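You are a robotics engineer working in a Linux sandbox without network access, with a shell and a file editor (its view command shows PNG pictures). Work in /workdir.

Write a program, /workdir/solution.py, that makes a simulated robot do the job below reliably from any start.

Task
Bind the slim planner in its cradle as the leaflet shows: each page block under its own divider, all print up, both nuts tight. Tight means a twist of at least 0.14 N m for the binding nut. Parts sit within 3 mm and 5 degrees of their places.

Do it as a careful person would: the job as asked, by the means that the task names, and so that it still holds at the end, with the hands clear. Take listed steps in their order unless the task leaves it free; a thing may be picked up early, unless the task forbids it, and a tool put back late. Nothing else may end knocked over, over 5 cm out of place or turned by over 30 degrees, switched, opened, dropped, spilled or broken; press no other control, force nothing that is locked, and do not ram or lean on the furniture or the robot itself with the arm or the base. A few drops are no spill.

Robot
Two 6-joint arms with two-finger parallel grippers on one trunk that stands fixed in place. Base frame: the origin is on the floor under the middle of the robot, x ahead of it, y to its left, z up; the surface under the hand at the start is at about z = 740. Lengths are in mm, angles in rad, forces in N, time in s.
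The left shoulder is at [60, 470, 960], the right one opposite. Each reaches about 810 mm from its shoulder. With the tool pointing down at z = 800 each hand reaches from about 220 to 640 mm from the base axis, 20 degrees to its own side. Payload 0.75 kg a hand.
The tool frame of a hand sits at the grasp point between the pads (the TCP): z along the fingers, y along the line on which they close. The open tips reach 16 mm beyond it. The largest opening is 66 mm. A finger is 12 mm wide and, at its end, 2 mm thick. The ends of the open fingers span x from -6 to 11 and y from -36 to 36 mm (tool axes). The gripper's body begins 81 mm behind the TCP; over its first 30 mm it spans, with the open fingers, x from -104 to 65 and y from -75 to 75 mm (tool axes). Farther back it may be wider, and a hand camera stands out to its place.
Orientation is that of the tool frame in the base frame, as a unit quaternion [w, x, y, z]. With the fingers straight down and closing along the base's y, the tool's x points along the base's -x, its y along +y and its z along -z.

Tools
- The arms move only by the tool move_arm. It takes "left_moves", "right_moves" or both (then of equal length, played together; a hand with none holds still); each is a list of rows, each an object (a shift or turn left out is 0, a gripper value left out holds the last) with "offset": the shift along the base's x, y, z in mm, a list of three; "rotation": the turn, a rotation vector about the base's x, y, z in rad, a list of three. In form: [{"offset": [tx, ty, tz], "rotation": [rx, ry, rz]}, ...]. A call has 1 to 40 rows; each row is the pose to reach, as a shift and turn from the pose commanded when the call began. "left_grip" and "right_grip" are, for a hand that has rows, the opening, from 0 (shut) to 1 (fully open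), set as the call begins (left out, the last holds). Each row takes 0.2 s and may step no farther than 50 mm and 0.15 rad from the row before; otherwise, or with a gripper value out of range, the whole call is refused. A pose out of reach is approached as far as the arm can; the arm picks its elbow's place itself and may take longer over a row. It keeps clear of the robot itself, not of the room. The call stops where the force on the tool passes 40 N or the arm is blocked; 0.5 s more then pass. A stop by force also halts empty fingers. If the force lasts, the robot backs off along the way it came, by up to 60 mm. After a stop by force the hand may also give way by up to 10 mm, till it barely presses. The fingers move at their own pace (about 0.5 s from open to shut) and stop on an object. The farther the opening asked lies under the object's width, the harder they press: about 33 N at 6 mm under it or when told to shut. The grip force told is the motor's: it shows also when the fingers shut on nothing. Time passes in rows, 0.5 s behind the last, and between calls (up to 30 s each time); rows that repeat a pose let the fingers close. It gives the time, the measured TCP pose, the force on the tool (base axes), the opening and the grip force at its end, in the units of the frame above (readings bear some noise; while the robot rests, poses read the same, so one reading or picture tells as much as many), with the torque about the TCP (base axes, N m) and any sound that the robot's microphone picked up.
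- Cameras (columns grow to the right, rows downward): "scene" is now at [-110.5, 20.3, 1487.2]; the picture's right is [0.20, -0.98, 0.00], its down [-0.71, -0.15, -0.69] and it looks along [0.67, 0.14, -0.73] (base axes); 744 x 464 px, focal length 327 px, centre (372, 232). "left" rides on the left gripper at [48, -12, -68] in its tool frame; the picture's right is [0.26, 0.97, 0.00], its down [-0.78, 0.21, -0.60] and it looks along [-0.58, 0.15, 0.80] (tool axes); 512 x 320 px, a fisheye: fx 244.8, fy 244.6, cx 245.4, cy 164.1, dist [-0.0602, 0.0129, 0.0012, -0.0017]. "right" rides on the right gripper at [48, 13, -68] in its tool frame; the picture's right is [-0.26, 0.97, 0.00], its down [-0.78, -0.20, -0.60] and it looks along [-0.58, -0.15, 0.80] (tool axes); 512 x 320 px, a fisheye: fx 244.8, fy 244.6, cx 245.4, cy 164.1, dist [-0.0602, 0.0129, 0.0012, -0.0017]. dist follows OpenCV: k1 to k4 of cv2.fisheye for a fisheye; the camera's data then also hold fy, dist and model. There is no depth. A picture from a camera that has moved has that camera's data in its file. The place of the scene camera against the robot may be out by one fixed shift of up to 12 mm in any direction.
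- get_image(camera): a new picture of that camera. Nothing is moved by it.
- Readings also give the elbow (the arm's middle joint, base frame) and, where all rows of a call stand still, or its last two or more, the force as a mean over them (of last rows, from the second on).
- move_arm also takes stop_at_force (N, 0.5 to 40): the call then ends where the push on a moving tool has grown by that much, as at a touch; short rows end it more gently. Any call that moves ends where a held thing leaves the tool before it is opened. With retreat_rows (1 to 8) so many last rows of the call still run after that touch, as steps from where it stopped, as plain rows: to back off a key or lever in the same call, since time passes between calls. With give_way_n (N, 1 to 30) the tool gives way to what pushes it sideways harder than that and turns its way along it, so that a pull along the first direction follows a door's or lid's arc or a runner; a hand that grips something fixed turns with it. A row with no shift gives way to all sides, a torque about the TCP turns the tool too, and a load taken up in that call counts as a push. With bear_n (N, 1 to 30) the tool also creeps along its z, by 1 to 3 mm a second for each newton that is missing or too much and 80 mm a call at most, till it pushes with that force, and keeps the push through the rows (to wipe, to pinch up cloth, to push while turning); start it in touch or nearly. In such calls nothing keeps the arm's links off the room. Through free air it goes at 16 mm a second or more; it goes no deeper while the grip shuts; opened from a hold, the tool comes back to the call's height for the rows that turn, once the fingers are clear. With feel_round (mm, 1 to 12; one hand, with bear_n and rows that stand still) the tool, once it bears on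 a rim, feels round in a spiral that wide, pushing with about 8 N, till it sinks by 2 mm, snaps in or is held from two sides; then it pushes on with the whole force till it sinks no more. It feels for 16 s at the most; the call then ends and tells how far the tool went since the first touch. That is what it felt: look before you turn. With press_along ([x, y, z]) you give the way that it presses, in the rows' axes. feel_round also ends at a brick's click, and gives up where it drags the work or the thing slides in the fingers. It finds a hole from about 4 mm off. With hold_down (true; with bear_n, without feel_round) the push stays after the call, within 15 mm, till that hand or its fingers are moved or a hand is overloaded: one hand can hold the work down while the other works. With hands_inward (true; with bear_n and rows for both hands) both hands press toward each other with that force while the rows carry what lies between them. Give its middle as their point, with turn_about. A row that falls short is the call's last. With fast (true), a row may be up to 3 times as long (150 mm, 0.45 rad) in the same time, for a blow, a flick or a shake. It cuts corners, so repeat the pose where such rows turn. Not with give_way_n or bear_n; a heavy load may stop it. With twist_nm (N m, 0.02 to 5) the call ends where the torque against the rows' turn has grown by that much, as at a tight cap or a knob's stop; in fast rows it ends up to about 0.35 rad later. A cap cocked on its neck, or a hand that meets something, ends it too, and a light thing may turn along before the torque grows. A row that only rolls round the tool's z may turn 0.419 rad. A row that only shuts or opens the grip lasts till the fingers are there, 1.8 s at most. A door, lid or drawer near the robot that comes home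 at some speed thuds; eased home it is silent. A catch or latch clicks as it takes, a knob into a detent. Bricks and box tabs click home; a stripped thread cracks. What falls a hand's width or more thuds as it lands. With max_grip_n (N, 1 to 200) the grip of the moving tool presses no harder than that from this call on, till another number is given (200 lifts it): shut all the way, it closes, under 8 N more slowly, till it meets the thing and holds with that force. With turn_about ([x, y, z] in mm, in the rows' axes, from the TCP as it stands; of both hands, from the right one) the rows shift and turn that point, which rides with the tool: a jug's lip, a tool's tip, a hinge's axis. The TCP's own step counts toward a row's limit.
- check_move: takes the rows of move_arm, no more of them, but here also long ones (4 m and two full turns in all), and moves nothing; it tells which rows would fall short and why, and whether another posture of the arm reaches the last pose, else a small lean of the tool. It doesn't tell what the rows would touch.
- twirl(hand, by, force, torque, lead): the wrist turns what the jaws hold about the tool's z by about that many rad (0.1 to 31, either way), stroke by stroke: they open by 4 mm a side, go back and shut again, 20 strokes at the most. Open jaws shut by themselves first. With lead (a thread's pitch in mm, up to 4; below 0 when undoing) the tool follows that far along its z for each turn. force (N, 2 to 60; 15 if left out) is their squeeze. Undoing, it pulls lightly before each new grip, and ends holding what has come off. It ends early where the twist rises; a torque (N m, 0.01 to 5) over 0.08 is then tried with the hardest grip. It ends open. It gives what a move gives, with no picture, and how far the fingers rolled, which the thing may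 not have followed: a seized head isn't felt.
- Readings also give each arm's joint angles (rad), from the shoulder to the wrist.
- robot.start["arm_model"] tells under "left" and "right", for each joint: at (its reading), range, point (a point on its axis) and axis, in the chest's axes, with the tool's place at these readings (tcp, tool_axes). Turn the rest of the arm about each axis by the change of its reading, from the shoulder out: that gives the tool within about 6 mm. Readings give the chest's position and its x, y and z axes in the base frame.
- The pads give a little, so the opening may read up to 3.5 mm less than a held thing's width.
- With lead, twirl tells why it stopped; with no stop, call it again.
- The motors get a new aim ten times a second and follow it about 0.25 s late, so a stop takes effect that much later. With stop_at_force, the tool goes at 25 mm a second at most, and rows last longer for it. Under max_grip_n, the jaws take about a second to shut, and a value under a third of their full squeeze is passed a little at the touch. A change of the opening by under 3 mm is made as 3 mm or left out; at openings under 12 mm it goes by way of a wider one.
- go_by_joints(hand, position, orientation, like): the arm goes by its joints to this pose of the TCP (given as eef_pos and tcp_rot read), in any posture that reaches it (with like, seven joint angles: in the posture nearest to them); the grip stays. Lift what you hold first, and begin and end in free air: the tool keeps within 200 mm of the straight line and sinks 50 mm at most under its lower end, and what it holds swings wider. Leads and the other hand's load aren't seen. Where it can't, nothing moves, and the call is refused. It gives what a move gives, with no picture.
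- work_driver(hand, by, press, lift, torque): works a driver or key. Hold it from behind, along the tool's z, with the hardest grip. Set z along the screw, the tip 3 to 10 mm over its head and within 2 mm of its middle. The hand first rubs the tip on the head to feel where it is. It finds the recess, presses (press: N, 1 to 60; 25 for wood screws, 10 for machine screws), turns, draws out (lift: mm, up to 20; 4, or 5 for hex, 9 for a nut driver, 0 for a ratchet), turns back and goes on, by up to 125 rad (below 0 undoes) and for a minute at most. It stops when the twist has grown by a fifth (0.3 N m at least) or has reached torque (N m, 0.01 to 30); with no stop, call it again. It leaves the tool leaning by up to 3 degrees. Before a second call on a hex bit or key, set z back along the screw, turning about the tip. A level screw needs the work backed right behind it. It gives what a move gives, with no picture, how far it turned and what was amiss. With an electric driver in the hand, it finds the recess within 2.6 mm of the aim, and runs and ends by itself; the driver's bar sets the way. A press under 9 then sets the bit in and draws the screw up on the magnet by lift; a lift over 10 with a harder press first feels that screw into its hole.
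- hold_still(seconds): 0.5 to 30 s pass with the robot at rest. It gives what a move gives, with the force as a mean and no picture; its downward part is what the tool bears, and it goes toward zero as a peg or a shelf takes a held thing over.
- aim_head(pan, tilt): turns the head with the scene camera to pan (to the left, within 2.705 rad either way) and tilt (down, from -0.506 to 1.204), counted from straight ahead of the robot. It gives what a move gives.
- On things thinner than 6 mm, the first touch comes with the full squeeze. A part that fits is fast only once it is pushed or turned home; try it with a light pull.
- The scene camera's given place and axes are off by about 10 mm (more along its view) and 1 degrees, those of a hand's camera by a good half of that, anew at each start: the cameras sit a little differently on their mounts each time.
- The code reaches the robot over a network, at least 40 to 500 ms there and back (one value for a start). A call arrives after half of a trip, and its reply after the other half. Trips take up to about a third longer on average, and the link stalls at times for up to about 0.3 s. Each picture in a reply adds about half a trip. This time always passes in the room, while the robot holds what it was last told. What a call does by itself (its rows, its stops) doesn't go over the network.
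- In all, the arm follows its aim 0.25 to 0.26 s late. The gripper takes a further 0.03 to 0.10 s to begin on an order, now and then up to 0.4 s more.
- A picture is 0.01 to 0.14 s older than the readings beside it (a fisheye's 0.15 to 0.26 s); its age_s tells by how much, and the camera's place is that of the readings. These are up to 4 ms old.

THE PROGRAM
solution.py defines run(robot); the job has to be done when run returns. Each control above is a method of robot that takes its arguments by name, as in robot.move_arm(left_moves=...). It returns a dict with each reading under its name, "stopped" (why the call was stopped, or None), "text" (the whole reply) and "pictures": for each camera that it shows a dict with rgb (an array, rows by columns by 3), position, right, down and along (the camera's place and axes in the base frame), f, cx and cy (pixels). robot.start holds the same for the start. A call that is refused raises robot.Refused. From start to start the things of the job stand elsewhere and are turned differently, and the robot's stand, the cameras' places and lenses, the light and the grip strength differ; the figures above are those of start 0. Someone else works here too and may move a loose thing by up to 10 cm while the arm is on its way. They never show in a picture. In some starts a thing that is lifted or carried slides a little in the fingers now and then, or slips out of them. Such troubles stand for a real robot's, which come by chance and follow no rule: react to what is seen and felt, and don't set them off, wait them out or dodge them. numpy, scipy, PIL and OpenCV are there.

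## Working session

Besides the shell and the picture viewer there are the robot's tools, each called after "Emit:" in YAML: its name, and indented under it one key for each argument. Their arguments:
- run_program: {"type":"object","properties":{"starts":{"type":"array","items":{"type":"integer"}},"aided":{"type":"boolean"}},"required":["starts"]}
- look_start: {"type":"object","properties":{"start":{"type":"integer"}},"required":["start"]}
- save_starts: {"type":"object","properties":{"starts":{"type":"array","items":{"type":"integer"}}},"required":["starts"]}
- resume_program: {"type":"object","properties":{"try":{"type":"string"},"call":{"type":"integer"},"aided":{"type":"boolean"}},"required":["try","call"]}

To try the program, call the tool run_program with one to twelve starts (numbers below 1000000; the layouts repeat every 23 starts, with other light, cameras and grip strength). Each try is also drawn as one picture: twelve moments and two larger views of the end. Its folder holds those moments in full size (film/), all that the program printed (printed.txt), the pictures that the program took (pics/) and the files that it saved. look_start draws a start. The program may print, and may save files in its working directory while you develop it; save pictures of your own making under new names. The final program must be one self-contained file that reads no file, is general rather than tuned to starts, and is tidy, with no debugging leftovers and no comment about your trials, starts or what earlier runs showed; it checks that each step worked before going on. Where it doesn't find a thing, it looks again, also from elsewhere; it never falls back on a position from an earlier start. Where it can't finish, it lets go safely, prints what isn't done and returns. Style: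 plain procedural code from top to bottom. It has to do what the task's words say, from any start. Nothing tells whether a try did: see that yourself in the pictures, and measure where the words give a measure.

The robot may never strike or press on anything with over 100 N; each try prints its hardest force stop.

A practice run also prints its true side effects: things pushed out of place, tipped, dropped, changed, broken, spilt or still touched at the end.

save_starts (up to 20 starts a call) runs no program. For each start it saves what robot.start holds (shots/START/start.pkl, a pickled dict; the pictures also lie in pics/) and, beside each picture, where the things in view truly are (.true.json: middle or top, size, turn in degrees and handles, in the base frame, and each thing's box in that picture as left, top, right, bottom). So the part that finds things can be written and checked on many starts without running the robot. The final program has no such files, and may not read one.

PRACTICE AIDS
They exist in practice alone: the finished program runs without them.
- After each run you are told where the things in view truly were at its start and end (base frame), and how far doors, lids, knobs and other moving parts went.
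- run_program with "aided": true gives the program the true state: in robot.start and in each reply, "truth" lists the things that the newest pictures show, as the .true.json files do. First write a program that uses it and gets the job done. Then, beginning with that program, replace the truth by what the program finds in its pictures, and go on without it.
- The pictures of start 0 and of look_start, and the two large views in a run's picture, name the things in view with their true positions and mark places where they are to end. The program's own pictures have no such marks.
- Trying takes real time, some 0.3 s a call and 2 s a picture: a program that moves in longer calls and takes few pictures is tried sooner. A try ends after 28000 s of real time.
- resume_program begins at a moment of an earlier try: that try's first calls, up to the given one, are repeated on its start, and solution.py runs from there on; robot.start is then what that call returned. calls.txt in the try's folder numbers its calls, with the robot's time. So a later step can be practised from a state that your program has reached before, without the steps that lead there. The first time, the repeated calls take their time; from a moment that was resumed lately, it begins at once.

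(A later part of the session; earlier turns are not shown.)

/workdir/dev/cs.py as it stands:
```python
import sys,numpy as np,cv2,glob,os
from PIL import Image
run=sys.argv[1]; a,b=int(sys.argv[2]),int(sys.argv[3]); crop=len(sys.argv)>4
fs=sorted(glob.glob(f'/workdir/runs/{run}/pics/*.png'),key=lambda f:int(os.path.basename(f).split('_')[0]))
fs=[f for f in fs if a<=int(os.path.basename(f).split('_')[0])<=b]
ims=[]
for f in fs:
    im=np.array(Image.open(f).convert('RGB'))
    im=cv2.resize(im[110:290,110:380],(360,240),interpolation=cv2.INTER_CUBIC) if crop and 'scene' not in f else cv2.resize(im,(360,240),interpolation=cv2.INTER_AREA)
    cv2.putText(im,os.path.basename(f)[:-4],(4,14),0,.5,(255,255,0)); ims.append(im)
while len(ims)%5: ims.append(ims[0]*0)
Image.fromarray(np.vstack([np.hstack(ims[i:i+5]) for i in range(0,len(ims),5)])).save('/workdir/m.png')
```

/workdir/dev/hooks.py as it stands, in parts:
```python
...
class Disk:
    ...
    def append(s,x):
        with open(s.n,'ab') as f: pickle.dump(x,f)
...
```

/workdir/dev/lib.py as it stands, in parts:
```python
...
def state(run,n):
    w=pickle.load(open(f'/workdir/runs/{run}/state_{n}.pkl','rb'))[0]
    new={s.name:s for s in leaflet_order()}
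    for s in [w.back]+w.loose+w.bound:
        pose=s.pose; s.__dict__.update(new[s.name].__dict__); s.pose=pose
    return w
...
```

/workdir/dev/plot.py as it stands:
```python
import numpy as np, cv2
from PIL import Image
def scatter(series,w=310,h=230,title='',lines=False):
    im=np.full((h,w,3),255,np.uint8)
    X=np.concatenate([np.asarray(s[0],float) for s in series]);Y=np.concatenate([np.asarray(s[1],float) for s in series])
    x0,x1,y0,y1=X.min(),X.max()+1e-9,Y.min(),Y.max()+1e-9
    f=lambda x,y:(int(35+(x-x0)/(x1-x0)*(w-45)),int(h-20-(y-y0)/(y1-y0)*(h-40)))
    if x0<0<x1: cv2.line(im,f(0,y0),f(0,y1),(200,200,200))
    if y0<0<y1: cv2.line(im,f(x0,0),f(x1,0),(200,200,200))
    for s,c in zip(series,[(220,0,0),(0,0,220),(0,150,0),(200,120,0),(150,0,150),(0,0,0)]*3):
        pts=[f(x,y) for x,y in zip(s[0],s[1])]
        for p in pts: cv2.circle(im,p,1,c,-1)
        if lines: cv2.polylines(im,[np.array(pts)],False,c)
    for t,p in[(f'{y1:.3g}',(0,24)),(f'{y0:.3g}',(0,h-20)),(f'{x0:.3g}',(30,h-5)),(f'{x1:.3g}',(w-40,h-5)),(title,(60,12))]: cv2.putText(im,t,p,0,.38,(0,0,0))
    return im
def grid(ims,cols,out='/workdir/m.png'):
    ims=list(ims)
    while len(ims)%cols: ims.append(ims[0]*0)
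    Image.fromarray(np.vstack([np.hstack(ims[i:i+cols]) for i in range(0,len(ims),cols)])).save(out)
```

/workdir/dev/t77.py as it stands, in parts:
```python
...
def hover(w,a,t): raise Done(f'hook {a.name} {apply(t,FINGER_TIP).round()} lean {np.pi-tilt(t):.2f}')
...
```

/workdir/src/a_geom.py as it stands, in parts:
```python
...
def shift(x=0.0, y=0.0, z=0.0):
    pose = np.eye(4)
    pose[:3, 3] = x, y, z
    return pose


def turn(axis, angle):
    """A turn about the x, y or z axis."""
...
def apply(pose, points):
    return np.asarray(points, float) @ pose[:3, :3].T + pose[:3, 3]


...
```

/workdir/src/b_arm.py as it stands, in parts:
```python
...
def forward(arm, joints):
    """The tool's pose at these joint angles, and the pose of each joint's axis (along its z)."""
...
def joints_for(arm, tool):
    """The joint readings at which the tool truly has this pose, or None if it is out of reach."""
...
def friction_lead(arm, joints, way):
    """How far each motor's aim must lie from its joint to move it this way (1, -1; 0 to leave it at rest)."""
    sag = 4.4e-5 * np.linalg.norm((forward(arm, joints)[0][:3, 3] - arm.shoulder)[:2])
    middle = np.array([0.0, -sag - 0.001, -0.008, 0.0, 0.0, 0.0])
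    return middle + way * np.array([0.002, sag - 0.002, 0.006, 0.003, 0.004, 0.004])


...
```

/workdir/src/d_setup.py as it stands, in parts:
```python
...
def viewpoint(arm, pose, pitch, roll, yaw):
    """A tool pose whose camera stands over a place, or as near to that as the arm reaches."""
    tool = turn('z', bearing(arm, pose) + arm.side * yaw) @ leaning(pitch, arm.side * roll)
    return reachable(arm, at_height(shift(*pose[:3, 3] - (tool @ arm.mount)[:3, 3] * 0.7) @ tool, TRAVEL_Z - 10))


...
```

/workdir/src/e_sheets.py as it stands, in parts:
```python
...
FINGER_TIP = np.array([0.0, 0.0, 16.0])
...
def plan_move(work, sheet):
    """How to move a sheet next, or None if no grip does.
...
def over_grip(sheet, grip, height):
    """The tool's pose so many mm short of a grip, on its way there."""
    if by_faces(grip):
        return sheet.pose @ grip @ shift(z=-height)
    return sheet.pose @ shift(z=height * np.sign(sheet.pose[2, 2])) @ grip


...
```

View /workdir/m.png

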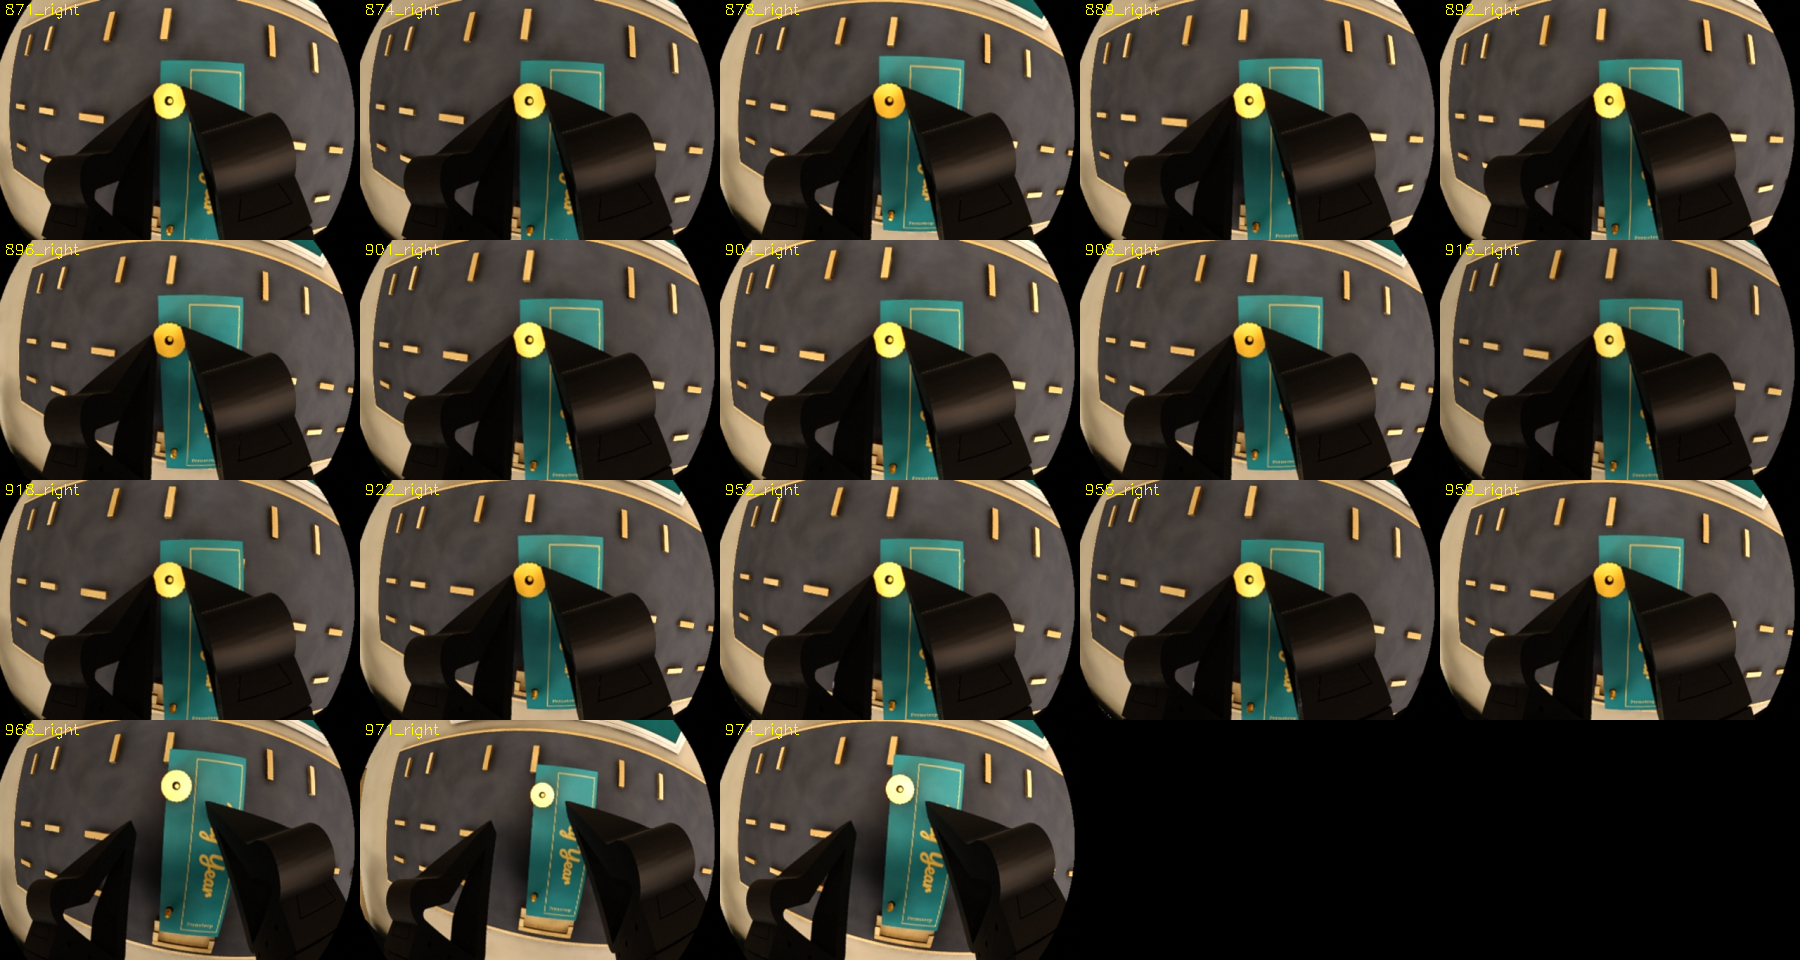

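```bash
cd /workdir && python3 dev/cs.py 054_start117 805 880 crop; python3 - <<'E'
import json,glob,os
for f in sorted(glob.glob('/workdir/runs/054_start117/pics/*_right.json'),key=lambda f:int(os.path.basename(f).split('_')[0])):
    n=int(os.path.basename(f).split('_')[0])
    if 805<=n<=975: j=json.load(open(f)); print(n,j['position'],j['along'])
E
```

```text
815 [541.9, 0.4, 918.7] [-0.1402, 0.1681, -0.9757]
843 [540.3, 1.3, 917.9] [-0.1443, 0.1772, -0.9736]
871 [539.0, 0.1, 916.1] [-0.1268, 0.1738, -0.9765]
874 [539.0, 0.7, 915.7] [-0.1236, 0.1725, -0.9772]
878 [537.5, 1.1, 940.0] [-0.127, 0.1791, -0.9756]
889 [538.0, 2.9, 919.2] [-0.1284, 0.1727, -0.9766]
892 [539.1, 2.2, 916.3] [-0.1303, 0.1684, -0.9771]
896 [534.5, -1.2, 942.3] [-0.1278, 0.1827, -0.9748]
901 [537.8, -0.3, 922.6] [-0.1281, 0.1822, -0.9749]
904 [537.8, -0.5, 917.0] [-0.1313, 0.1763, -0.9756]
908 [533.7, 0.3, 940.1] [-0.1293, 0.1783, -0.9754]
915 [537.6, 1.6, 921.8] [-0.1359, 0.1789, -0.9744]
918 [537.3, 2.5, 917.0] [-0.1335, 0.1716, -0.9761]
922 [532.6, -2.6, 941.6] [-0.1263, 0.1831, -0.9749]
952 [536.9, 0.6, 921.7] [-0.1434, 0.1797, -0.9732]
955 [537.8, 0.4, 917.3] [-0.1413, 0.1729, -0.9748]
959 [537.7, -0.2, 940.9] [-0.1265, 0.1791, -0.9756]
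968 [537.5, -0.5, 926.5] [-0.1251, 0.182, -0.9753]
971 [535.8, -1.0, 962.4] [-0.1171, 0.1918, -0.9744]
974 [537.2, 0.1, 938.2] [-0.1273, 0.1832, -0.9748]
```

View /workdir/m.png

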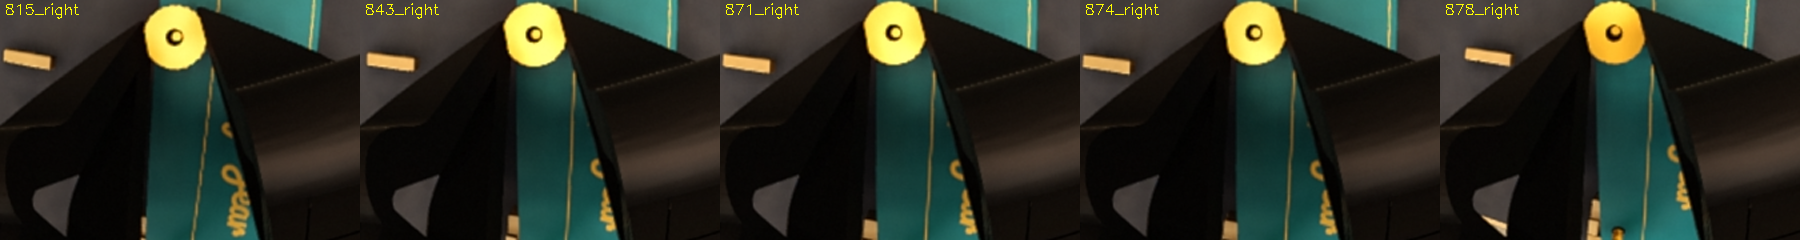

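```bash
cd /workdir && python3 dev/cs.py 054_start117 735 816; python3 - <<'E'
import json,glob,os
for f in sorted(glob.glob('/workdir/runs/054_start117/pics/*_right.json'),key=lambda f:int(os.path.basename(f).split('_')[0])):
    n=int(os.path.basename(f).split('_')[0])
    if 735<=n<=816: j=json.load(open(f)); print(n,j['position'],j['along'])
E
grep -c . runs/054_start117/calls.txt; sed -n 700,790p runs/054_start117/calls.txt | awk '{printf "%s:%s ",$1,substr($4,1,1)}'
```

```text
751 [538.0, 2.4, 918.1] [-0.1227, 0.1828, -0.9754]
779 [539.1, 3.4, 919.4] [-0.1245, 0.1794, -0.9758]
782 [539.0, 3.7, 913.9] [-0.1282, 0.1761, -0.976]
786 [536.6, -0.3, 939.7] [-0.1247, 0.1852, -0.9748]
815 [541.9, 0.4, 918.7] [-0.1402, 0.1681, -0.9757]
1182
700:m 701:m 702:m 703:m 704:m 705:m 706:m 707:m 708:m 709:m 710:m 711:m 712:m 713:m 714:m 715:m 716:m 717:m 718:m 719:m 720:h 721:g 722:m 723:h 724:g 725:m 726:m 727:h 728:g 729:m 730:m 731:m 732:m 733:m 734:m 735:m 736:m 737:m 738:m 739:m 740:m 741:m 742:m 743:m 744:m 745:m 746:m 747:m 748:m 749:m 750:m 751:m 752:m 753:m 754:m 755:m 756:h 757:g 758:m 759:m 760:m 761:m 762:m 763:m 764:m 765:m 766:m 767:m 768:m 769:m 770:m 771:m 772:m 773:m 774:m 775:m 776:m 777:m 778:m 779:m 780:m 781:m 782:m 783:h 784:g 785:m 786:m 787:m 788:m 789:m 790:m 
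```

View /workdir/m.png

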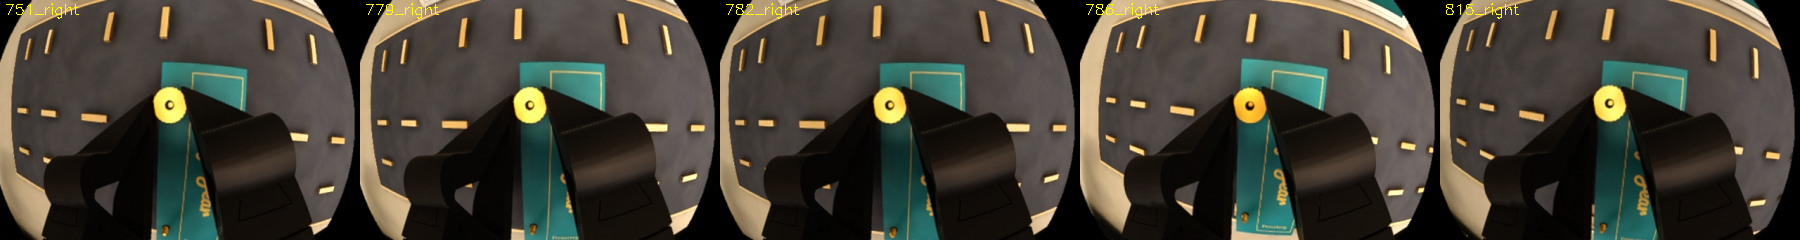

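```bash
cd /workdir && python3 dev/cs.py 054_start117 640 755; python3 - <<'E'
import json,glob,os
for f in sorted(glob.glob('/workdir/runs/054_start117/pics/*_right.json'),key=lambda f:int(os.path.basename(f).split('_')[0])):
    n=int(os.path.basename(f).split('_')[0])
    if 640<=n<=755: j=json.load(open(f)); print(n,j['position'],j['along'])
E
sed -n 600,700p runs/054_start117/calls.txt | awk '{printf "%s:%s ",$1,substr($4,1,1)}'
```

```text
644 [440.2, -130.4, 881.8] [-0.0674, 0.1259, -0.9897]
655 [485.7, -136.5, 892.7] [-0.1164, 0.2075, -0.9713]
658 [486.5, -136.5, 860.7] [-0.1146, 0.2087, -0.9713]
665 [485.5, -135.5, 877.3] [-0.098, 0.2052, -0.9738]
671 [492.2, -17.4, 927.2] [-0.1193, 0.1748, -0.9773]
675 [494.6, -17.2, 914.7] [-0.1265, 0.1944, -0.9728]
678 [493.6, -18.3, 899.7] [-0.1409, 0.1782, -0.9739]
682 [493.3, -17.4, 932.9] [-0.1241, 0.2124, -0.9692]
694 [536.6, -0.3, 928.8] [-0.1226, 0.1858, -0.9749]
703 [656.6, -264.5, 941.0] [-0.0834, 0.2392, -0.9674]
711 [655.7, -277.6, 877.4] [-0.1509, 0.1341, -0.9794]
716 [656.5, -278.2, 868.2] [-0.1438, 0.1326, -0.9807]
722 [657.5, -278.9, 881.2] [-0.1287, 0.1425, -0.9813]
730 [536.3, 0.6, 943.8] [-0.1205, 0.186, -0.9751]
751 [538.0, 2.4, 918.1] [-0.1227, 0.1828, -0.9754]
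600:g 601:m 602:h 603:g 604:m 605:m 606:m 607:m 608:m 609:h 610:g 611:m 612:m 613:m 614:h 615:g 616:m 617:m 618:h 619:g 620:m 621:h 622:g 623:m 624:m 625:h 626:g 627:m 628:m 629:m 630:m 631:m 632:m 633:m 634:m 635:m 636:m 637:h 638:g 639:m 640:m 641:a 642:g 643:m 644:m 645:m 646:h 647:g 648:m 649:m 650:m 651:m 652:m 653:m 654:h 655:g 656:m 657:m 658:m 659:h 660:g 661:m 662:m 663:m 664:m 665:h 666:g 667:m 668:m 669:m 670:m 671:m 672:h 673:g 674:m 675:m 676:m 677:m 678:m 679:m 680:m 681:m 682:m 683:m 684:m 685:m 686:m 687:m 688:m 689:m 690:m 691:m 692:m 693:h 694:g 695:m 696:m 697:m 698:m 699:m 700:m 
```

View /workdir/m.png

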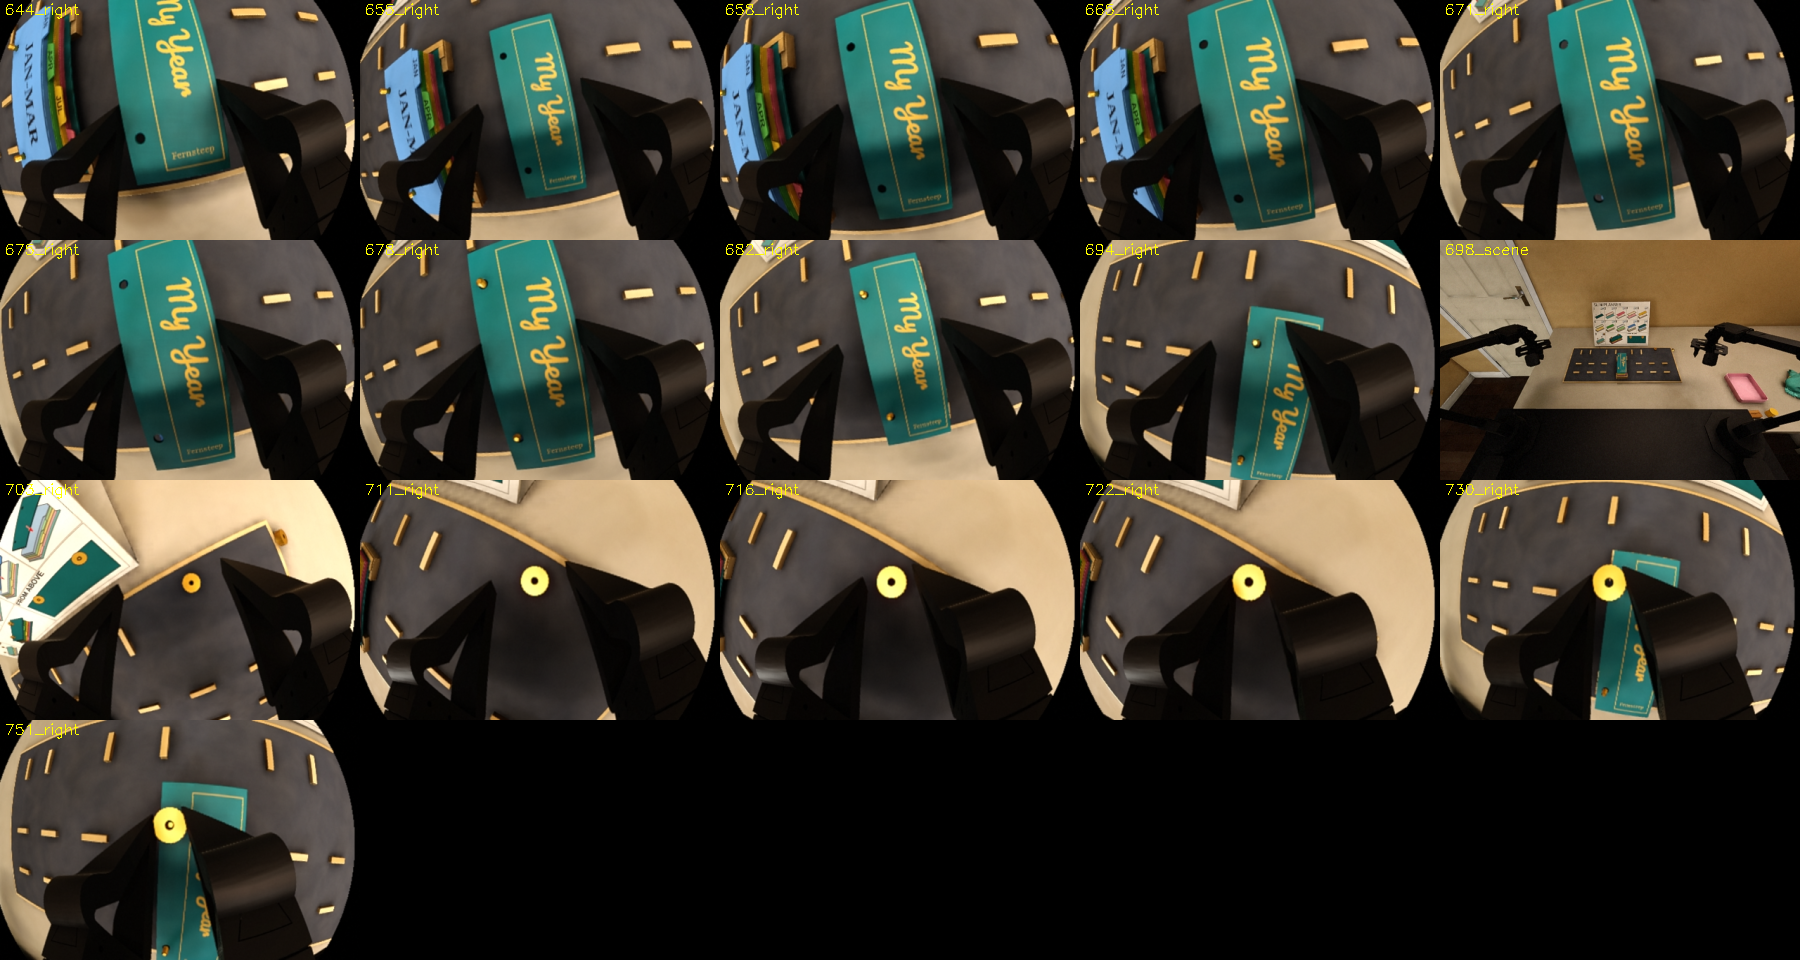

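```bash
cd /workdir && python3 dev/cs.py 054_start120 480 700; python3 - <<'E'
import json,glob,os
for f in sorted(glob.glob('/workdir/runs/054_start120/pics/*.json'),key=lambda f:int(os.path.basename(f).split('_')[0])):
    n=int(os.path.basename(f).split('_')[0])
    if 480<=n<=700: j=json.load(open(f)); print(os.path.basename(f),j['position'],j['along'],j['down'])
E
sed -n 470,650p runs/054_start120/calls.txt | awk '{printf "%s:%s:%s ",$1,int($2),substr($4,1,2)}'
```

```text
488_right.json [472.2, -15.0, 911.9] [-0.1247, 0.179, -0.9759] [-0.9597, 0.2276, 0.1644]
491_right.json [471.2, -15.9, 898.2] [-0.1391, 0.1634, -0.9767] [-0.9572, 0.2309, 0.1748]
496_right.json [490.4, -15.6, 933.7] [-0.1307, 0.187, -0.9737] [-0.9587, 0.2264, 0.1721]
511_left.json [627.5, 132.2, 900.3] [-0.0599, -0.0166, -0.9981] [-0.2526, 0.9676, -0.001]
515_left.json [625.4, 132.5, 876.4] [-0.016, -0.0386, -0.9991] [-0.2609, 0.9648, -0.0331]
530_left.json [624.6, 133.8, 893.2] [-0.003, -0.0231, -0.9997] [-0.286, 0.958, -0.0213]
543_left.json [622.1, 119.0, 899.8] [-0.0335, 0.0324, -0.9989] [-0.2694, 0.9622, 0.0403]
548_scene.json [-110.8, -0.0, 1483.6] [0.6607, -0.0002, -0.7506] [-0.7506, 0.0003, -0.6607]
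553_left.json [324.3, 283.2, 945.0] [-0.1469, -0.1821, -0.9722] [-0.9527, -0.2384, 0.1887]
578_left.json [349.8, 289.1, 890.6] [-0.1656, -0.1238, -0.9784] [-0.86, 0.5038, 0.0817]
582_left.json [344.7, 290.7, 857.4] [-0.1216, -0.0711, -0.99] [-0.8651, 0.4966, 0.0706]
597_left.json [349.6, 285.7, 873.5] [-0.1692, -0.0551, -0.9841] [-0.8702, 0.4772, 0.1229]
606_left.json [504.3, 27.7, 936.1] [-0.2257, -0.21, -0.9512] [-0.9218, -0.2701, 0.2783]
634_left.json [511.2, 22.3, 918.4] [-0.2853, -0.1648, -0.9442] [-0.9087, -0.2668, 0.3212]
663_left.json [514.0, 25.5, 916.4] [-0.2971, -0.1906, -0.9357] [-0.9041, -0.2592, 0.3398]
695_left.json [497.5, 30.3, 924.7] [-0.1599, -0.1888, -0.9689] [-0.9389, -0.2741, 0.2084]
698_left.json [490.6, 29.5, 928.6] [-0.1565, -0.1938, -0.9685] [-0.9417, -0.2666, 0.2055]
470:751:mo 471:752:mo 472:753:mo 473:755:mo 474:756:mo 475:757:mo 476:758:mo 477:760:mo 478:762:mo 479:763:mo 480:765:ho 481:765:ge 482:767:mo 483:773:mo 484:774:mo 485:775:go 486:777:mo 487:778:go 488:780:mo 489:785:mo 490:786:mo 491:788:mo 492:789:ho 493:790:ge 494:792:mo 495:797:mo 496:802:mo 497:803:ai 498:803:ge 499:806:mo 500:809:mo 501:810:mo 502:811:ho 503:812:ge 504:820:mo 505:821:mo 506:823:mo 507:825:mo 508:826:mo 509:827:go 510:829:mo 511:830:go 512:832:mo 513:833:mo 514:835:mo 515:837:mo 516:839:mo 517:840:go 518:845:mo 519:848:mo 520:850:mo 521:852:ho 522:852:ge 523:855:mo 524:857:mo 525:858:ho 526:858:ge 527:860:mo 528:862:mo 529:863:mo 530:864:mo 531:865:mo 532:867:mo 533:868:mo 534:869:mo 535:870:mo 536:872:mo 537:873:mo 538:875:mo 539:876:mo 540:878:ho 541:878:ge 542:883:mo 543:886:mo 544:891:mo 545:896:mo 546:899:mo 547:901:mo 548:902:ho 549:903:ge 550:904:mo 551:906:mo 552:907:mo 553:908:mo 554:909:mo 555:911:mo 556:912:mo 557:913:mo 558:914:mo 559:916:mo 560:917:mo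 561:918:mo 562:920:mo 563:921:mo 564:922:mo 565:923:mo 566:925:mo 567:926:mo 568:927:mo 569:928:mo 570:930:mo 571:931:mo 572:932:mo 573:934:mo 574:935:mo 575:936:mo 576:937:ho 577:938:ge 578:940:mo 579:941:mo 580:942:mo 581:943:mo 582:945:mo 583:946:mo 584:947:mo 585:949:mo 586:950:mo 587:951:mo 588:952:mo 589:954:mo 590:955:mo 591:956:mo 592:958:mo 593:959:mo 594:960:mo 595:961:mo 596:963:mo 597:964:mo 598:965:mo 599:966:mo 600:968:mo 601:969:mo 602:970:mo 603:971:mo 604:973:ho 605:973:ge 606:975:mo 607:976:mo 608:977:mo 609:979:mo 610:980:mo 611:981:mo 612:982:mo 613:984:mo 614:985:mo 615:986:mo 616:987:mo 617:989:mo 618:990:mo 619:991:mo 620:993:mo 621:994:go 622:995:mo 623:1000:mo 624:1006:mo 625:1009:mo 626:1010:go 627:1011:go 628:1012:mo 629:1013:go 630:1015:mo 631:1020:mo 632:1025:mo 633:1028:mo 634:1029:mo 635:1031:ho 636:1031:ge 637:1033:mo 638:1034:ho 639:1034:ge 640:1036:mo 641:1038:ho 642:1038:ge 643:1040:mo 644:1045:mo 645:1050:mo 646:1053:mo 647:1055:mo 648:1056:go 649:1057:mo 650:1058:go 
```

View /workdir/m.png

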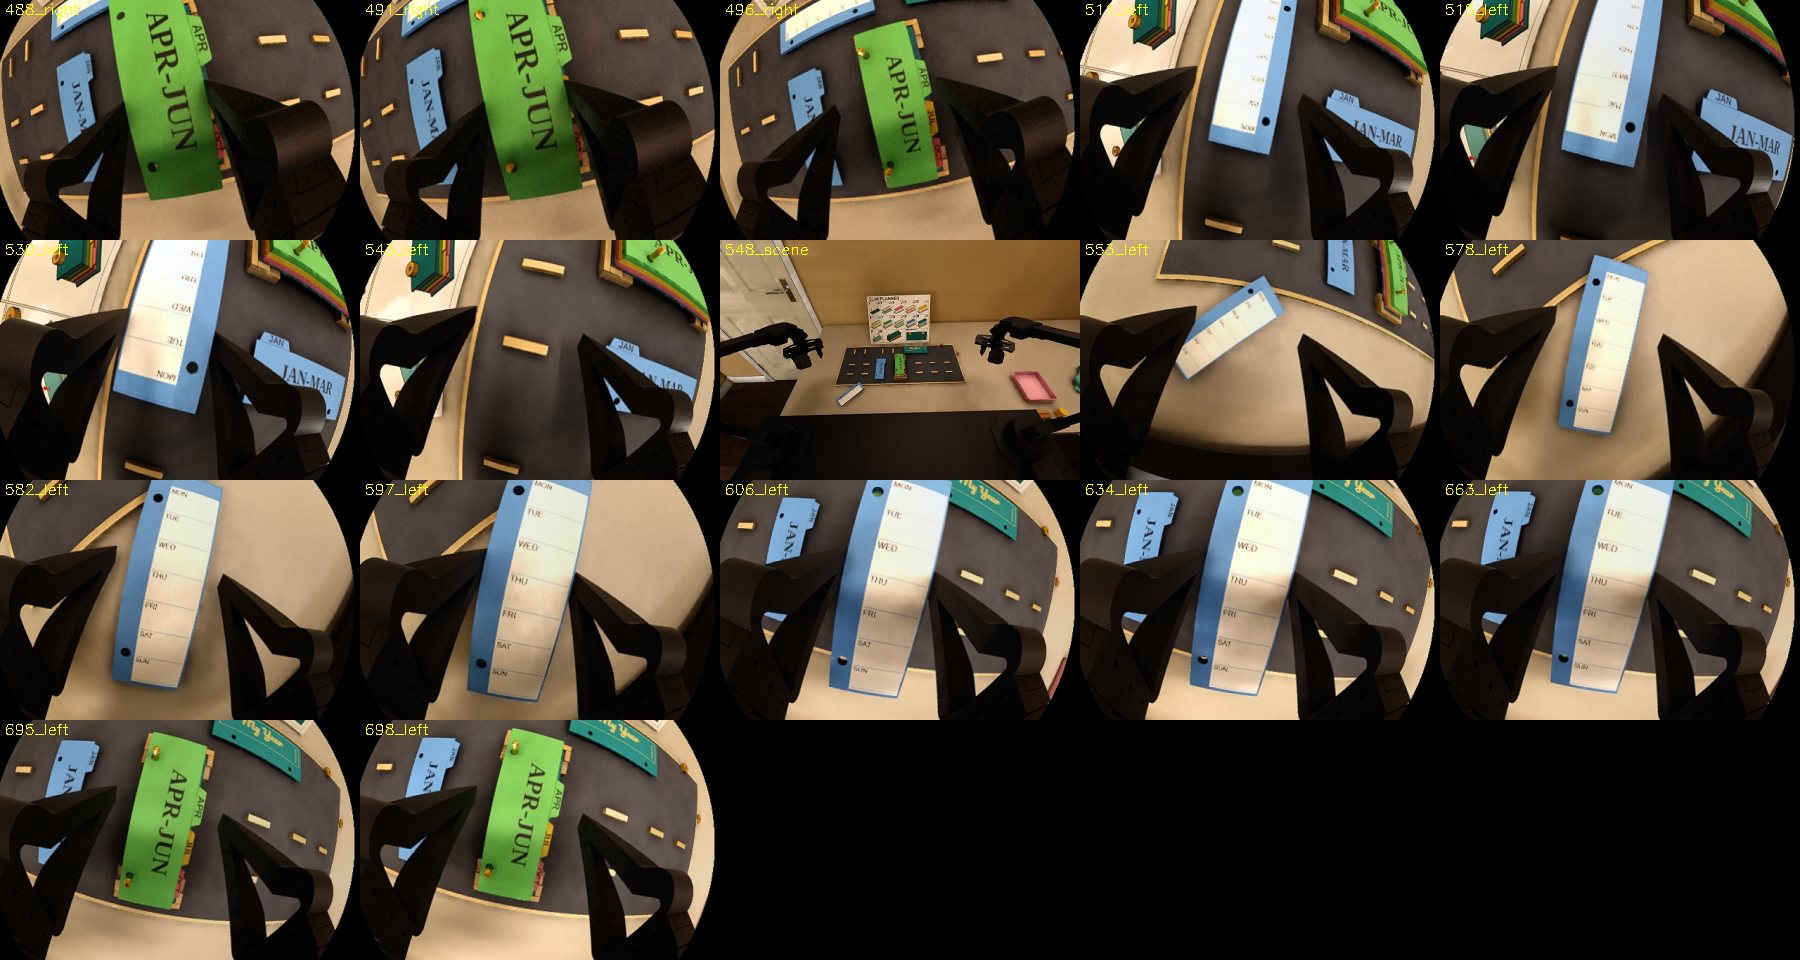

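View /workdir/runs/054_start120/film.png

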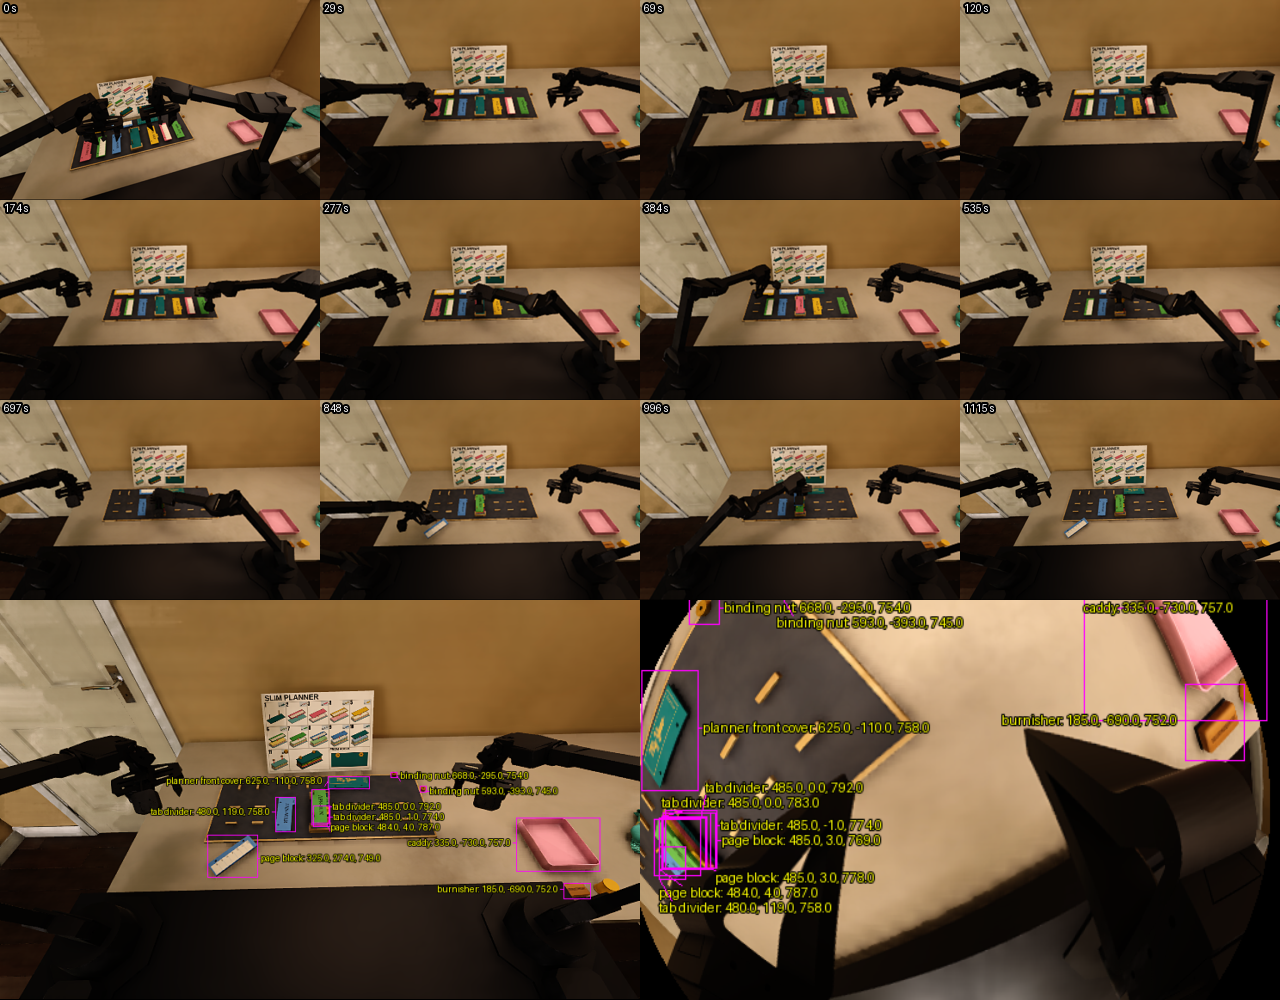

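```bash
cd /workdir && cat > solution.py <<'E'
import numpy as np
def run(robot):
    s=robot.start
    print(s['text'][:1500])
    print(s['left_joint angles'],s['left_eef_pos'],s['left_tcp_rot'])
    print([ (a['range']) if isinstance(a,dict) else a for a in [s.get('arm_model',{}).get('left',{})] if a])
E
```

```text
(no output)
```

Emit:
resume_program:
  try: "054_start120"
  call: 507

```text
start 120: the program ran to its end; ended at 825 s after 0 calls; force stops 0; side effects: none; picture: runs/055_start120/film.png
truly, at the start (base frame, mm): page block middle [480.0, -207.0, 760.0], turned -90.0 degrees; tab divider middle [480.0, 299.0, 758.0], turned -90.0 degrees; page block middle [622.0, 270.0, 760.0], turned 0.0 degrees; tab divider middle [480.0, -121.0, 758.0], turned -90.0 degrees; page block middle [480.0, 213.0, 760.0], turned -90.0 degrees; tab divider middle [480.0, -301.0, 758.0], turned -90.0 degrees; page block middle [622.0, 80.0, 760.0], turned 0.0 degrees; tab divider middle [480.0, 119.0, 758.0], turned -90.0 degrees; planner front cover middle [625.0, -110.0, 758.0], turned 0.0 degrees; binding nut middle [668.0, -295.0, 754.0], turned -22.0 degrees; binding nut middle [593.0, -393.0, 745.0], turned 144.0 degrees; planner back cover middle [485.0, 0.0, 788.0], turned -90.0 degrees; binding board middle [525.0, 0.0, 753.0], turned -90.0 degrees
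truly, at the end (base frame, mm): page block middle [486.0, 3.0, 769.0], turned -90.0 degrees; tab divider middle [485.0, -1.0, 774.0], turned -90.0 degrees; page block middle [485.0, 3.0, 778.0], turned -90.0 degrees; tab divider middle [486.0, 0.0, 783.0], turned -90.0 degrees; page block middle [484.0, 4.0, 787.0], turned -90.0 degrees; tab divider middle [486.0, 0.0, 792.0], turned -90.0 degrees; page block middle [323.0, 275.0, 749.0], turned -138.0 degrees; tab divider middle [480.0, 119.0, 758.0], turned -90.0 degrees; planner front cover middle [625.0, -110.0, 758.0], turned 0.0 degrees; binding nut middle [668.0, -295.0, 754.0], turned -22.0 degrees; binding nut middle [593.0, -393.0, 745.0], turned 144.0 degrees; caddy middle [335.0, -730.0, 757.0], turned -90.0 degrees; burnisher middle [185.0, -690.0, 752.0], turned -86.0 degrees
time_s: 824.6
left_eef_pos: [150.4, 367.3, 873.8]
left_tcp_rot: [-0.269, 0.298, 0.913, 0.071]
left_wrist_force: [1.4, -0.2, -4.9]
left_mean force: [1.43, -0.54, -4.24]
left_wrist_torque: [-0.1, -0.13, -0.02]
left_grip_width: 66.1
left_grasp_force: 0.1
left_joint angles: [0.728, -0.07, 0.0, 2.468, 0.086, 1.306, 0.049]
left_elbow: [89.2, 444.2, 1263.0]
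right_eef_pos: [386.9, -416.6, 947.5]
right_tcp_rot: [0.003, 0.972, -0.218, 0.089]
right_wrist_force: [-1.3, 0.3, 0.8]
right_mean force: [-0.85, 0.03, 0.22]
right_wrist_torque: [-0.03, -0.02, 0.02]
right_grip_width: 30.0
right_grasp_force: 0.1
right_joint angles: [0.209, -0.117, 0.0, 2.101, -0.094, 0.998, -2.447]
right_elbow: [84.0, -465.0, 1265.0]
left joints allow a turn about the tool's z of: [1.047, 0.0]
chest position: [0.0, -0.0, 959.7]
chest axes: [[1.0, 0.0, 0.0], [0.0, 1.0, 0.0], [0.0, 0.0, 1.0]]
head pan, tilt: [0.0, 0.848]
[0.728, -0.07, 0.0, 2.468, 0.086, 1.306, 0.049] [150.4, 367.3, 873.8] [-0.269, 0.298, 0.913, 0.071]
[[[-3.05433, 3.05433], [-1.81514, 1.22173], [0.0, 0.0], [0.03491, 3.10669], [-3.05433, 3.05433], [-1.8326, 2.19911], [-3.05433, 3.05433]]]
```

```bash
cd /workdir && cat > dev/t78.py <<'E'
exec(open('/workdir/dev/lib.py').read())
import re
print(glob.glob('/workdir/runs/040_start20/state*'))
w=state('040_start20',130)
for i in range(6): w.bound.append(w.loose.pop(0))
sh=w.loose[0]; print(sh.name)
arm=w.arms[0]
def send(arm,aims,**k):
    J=np.array(aims); P=np.array([forward(arm,j)[0][:3,3] for j in J]); print('send',len(aims),'->',P[-1].round(),J[-1],'minr',np.hypot(*(P-arm.shoulder)[:,:2].T).min().round(),'jrange',J.min(0),J.max(0))
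    arm.joints=J[-1]-friction_lead(arm,J[-1],0); arm.aim=J[-1]
for zero in (0,):
  for pitch,z in ((0,749),(-0.06,752),(-0.09,752.5)):
    for yaw in (-48,-44,-52):
        sh.pose=shift(325,274,z)@turn('z',np.radians(yaw))@turn('y',pitch)
        arm.joints=joints_for(arm,viewpoint(arm,sh.pose,0.5,0,0.6)); arm.aim=arm.joints
        pl=plan_move(w,sh); print(pitch,yaw,pl.arm.name,apply(pl.grip,FINGER_TIP),pl.grip[2,:2],pl.grip[0,0].round(2),pl.rest is None,joints_for(arm,sh.pose@pl.grip))
        hover(w,arm,over_grip(sh,pl.grip,45))
E
python3 dev/t78.py | cut -c1-220
```

```text
['/workdir/runs/040_start20/state_354.pkl', '/workdir/runs/040_start20/state_650.pkl', '/workdir/runs/040_start20/state_175.pkl', '/workdir/runs/040_start20/state_448.pkl', '/workdir/runs/040_start20/state_407.pkl', '/wo
blue block
0 -48 left [ 6.  0. -7.] [0.5 0. ] 0.87 True [0.55 0.35 2.55 2.66 0.29 0.27]
send 3 -> [489.   3. 914.] [ 0.97  0.88  0.76 -0.49  1.18 -2.07] minr 639.0 jrange [ 0.97  0.88  0.76 -0.51  1.12 -2.07] [ 0.97  0.91  0.8  -0.49  1.18 -2.04]
send 14 -> [ 389. -425.  960.] [ 0.23 -0.13  2.08 -0.18  1.04 -2.47] minr 332.0 jrange [ 0.23 -0.13  0.77 -0.49  0.94 -2.47] [ 0.97  0.86  2.08 -0.18  1.18 -2.  ]
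send 3 -> [316. 261. 885.] [ 0.9  -0.08  2.4  -0.71  0.57 -1.65] minr 330.0 jrange [ 0.9  -0.08  2.4  -0.76  0.54 -1.65] [ 0.9  -0.05  2.41 -0.71  0.57 -1.6 ]
send 52 -> [328. 275. 882.] [ 0.55 -0.14  2.5   0.52  0.29  2.45] minr 143.0 jrange [ 0.55 -0.14  2.41 -0.73  0.29 -1.65] [ 0.9  -0.09  2.5   0.82  1.29  2.45]
send 5 -> [321. 279. 801.] [0.55 0.15 2.57 2.08 0.16 0.86] minr 324.0 jrange [ 0.55 -0.13  2.5   0.52  0.13  0.86] [0.55 0.15 2.57 2.08 0.28 2.45]
0 -44 left [ 6.  0. -7.] [0.5 0. ] 0.87 True [0.58 0.35 2.56 2.83 0.28 0.19]
send 3 -> [316. 261. 885.] [ 0.9  -0.08  2.4  -0.71  0.57 -1.65] minr 330.0 jrange [ 0.9  -0.08  2.4  -0.76  0.54 -1.65] [ 0.9  -0.05  2.41 -0.71  0.57 -1.6 ]
send 53 -> [327. 274. 882.] [ 0.58 -0.14  2.5   0.38  0.26  2.67] minr 143.0 jrange [ 0.58 -0.14  2.41 -0.73  0.26 -1.65] [ 0.9  -0.09  2.5   0.82  1.29  2.67]
send 29 -> [301. 295. 800.] [0.57 0.1  2.66 2.5  0.15 0.52] minr 298.0 jrange [ 0.57 -0.13  2.51  0.38  0.15  0.52] [0.58 0.1  2.66 2.5  0.25 2.67]
0 -52 left [ 6.  0. -7.] [0.5 0. ] 0.87 True [0.52 0.35 2.54 2.49 0.3  0.35]
send 3 -> [316. 261. 885.] [ 0.9  -0.08  2.4  -0.71  0.57 -1.65] minr 330.0 jrange [ 0.9  -0.08  2.4  -0.76  0.54 -1.65] [ 0.9  -0.05  2.41 -0.71  0.57 -1.6 ]
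send 52 -> [328. 275. 882.] [ 0.52 -0.13  2.49  0.63  0.32  2.26] minr 144.0 jrange [ 0.52 -0.13  2.41 -0.73  0.32 -1.65] [ 0.9  -0.09  2.49  0.82  1.29  2.26]
send 5 -> [324. 278. 801.] [0.52 0.16 2.55 1.86 0.19 0.99] minr 327.0 jrange [ 0.52 -0.12  2.49  0.63  0.18  0.99] [0.52 0.16 2.55 1.86 0.32 2.26]
-0.06 -48 left [ 6.   0.  -9.5] [0.5 0. ] 0.87 True [0.53 0.37 2.59 2.73 0.39 0.18]
send 3 -> [316. 261. 885.] [ 0.9  -0.08  2.4  -0.71  0.57 -1.65] minr 330.0 jrange [ 0.9  -0.08  2.4  -0.76  0.54 -1.65] [ 0.9  -0.05  2.41 -0.71  0.57 -1.6 ]
send 52 -> [325. 278. 881.] [ 0.53 -0.16  2.55  0.79  0.23  2.17] minr 133.0 jrange [ 0.53 -0.16  2.41 -0.73  0.23 -1.65] [ 0.9  -0.09  2.55  0.96  1.31  2.17]
send 5 -> [322. 279. 802.] [0.53 0.16 2.6  2.4  0.24 0.53] minr 324.0 jrange [ 0.53 -0.15  2.55  0.79  0.16  0.53] [0.53 0.16 2.6  2.4  0.24 2.17]
-0.06 -44 left [-6.   0.  -9.5] [0.5 0. ] -0.87 False [ 0.66  0.64  1.81 -0.03  1.15 -0.03]
send 3 -> [316. 261. 885.] [ 0.9  -0.08  2.4  -0.71  0.57 -1.65] minr 330.0 jrange [ 0.9  -0.08  2.4  -0.76  0.54 -1.65] [ 0.9  -0.05  2.41 -0.71  0.57 -1.6 ]
send 24 -> [325. 269. 877.] [ 0.66  0.37  1.76 -0.02  1.45 -0.04] minr 311.0 jrange [ 0.66 -0.07  1.76 -0.72  0.57 -1.65] [ 0.9   0.37  2.4  -0.02  1.45 -0.04]
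send 4 -> [323. 271. 801.] [ 0.66  0.52  1.82 -0.03  1.24 -0.04] minr 330.0 jrange [ 0.66  0.38  1.77 -0.03  1.24 -0.04] [ 0.66  0.52  1.82 -0.02  1.45 -0.04]
-0.06 -52 left [ 6.   0.  -9.5] [0.5 0. ] 0.87 True [0.5  0.37 2.58 2.58 0.4  0.24]
send 3 -> [316. 261. 885.] [ 0.9  -0.08  2.4  -0.71  0.57 -1.65] minr 330.0 jrange [ 0.9  -0.08  2.4  -0.76  0.54 -1.65] [ 0.9  -0.05  2.41 -0.71  0.57 -1.6 ]
send 52 -> [326. 278. 881.] [ 0.49 -0.15  2.54  0.88  0.28  1.99] minr 133.0 jrange [ 0.49 -0.15  2.41 -0.73  0.28 -1.65] [ 0.9  -0.09  2.54  0.97  1.31  1.99]
send 5 -> [322. 279. 802.] [0.5  0.16 2.59 2.19 0.26 0.64] minr 324.0 jrange [ 0.5  -0.14  2.54  0.88  0.21  0.64] [0.5  0.16 2.59 2.19 0.28 1.99]
-0.09 -48 left [ 6.   0.  -9.5] [0.5 0. ] 0.87 True [0.53 0.38 2.6  2.75 0.45 0.15]
send 3 -> [316. 261. 885.] [ 0.9  -0.08  2.4  -0.71  0.57 -1.65] minr 330.0 jrange [ 0.9  -0.08  2.4  -0.76  0.54 -1.65] [ 0.9  -0.05  2.41 -0.71  0.57 -1.6 ]
send 52 -> [324. 280. 881.] [ 0.52 -0.16  2.57  0.97  0.21  1.98] minr 128.0 jrange [ 0.52 -0.16  2.41 -0.74  0.21 -1.65] [ 0.9  -0.09  2.57  1.06  1.31  1.98]
send 5 -> [321. 281. 802.] [0.52 0.16 2.62 2.49 0.28 0.43] minr 322.0 jrange [ 0.52 -0.15  2.58  0.97  0.16  0.43] [0.52 0.16 2.62 2.49 0.28 1.98]
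-0.09 -44 left [-14.    0.   -9.5] [0.34 0.  ] 0.94 True [0.57 0.31 2.58 2.72 0.18 0.3 ]
send 3 -> [316. 261. 885.] [ 0.9  -0.08  2.4  -0.71  0.57 -1.65] minr 330.0 jrange [ 0.9  -0.08  2.4  -0.76  0.54 -1.65] [ 0.9  -0.05  2.41 -0.71  0.57 -1.6 ]
send 53 -> [311. 289. 883.] [ 0.57 -0.2   2.52  0.25  0.36  2.79] minr 147.0 jrange [ 0.57 -0.2   2.41 -0.72  0.36 -1.65] [ 0.9  -0.09  2.52  0.68  1.27  2.79]Traceback (most recent call last):
  File "/workdir/dev/t78.py", line 17, in <module>
    hover(w,arm,over_grip(sh,pl.grip,45))
    ~~~~~^^^^^^^^^^^^^^^^^^^^^^^^^^^^^^^^
  File "<string>", line 1023, in hover
  File "<string>", line 249, in travel
  File "<string>", line 231, in way_to
  File "<string>", line 153, in joints_within_reach
Trouble: a place is out of the reach of the left arm
```

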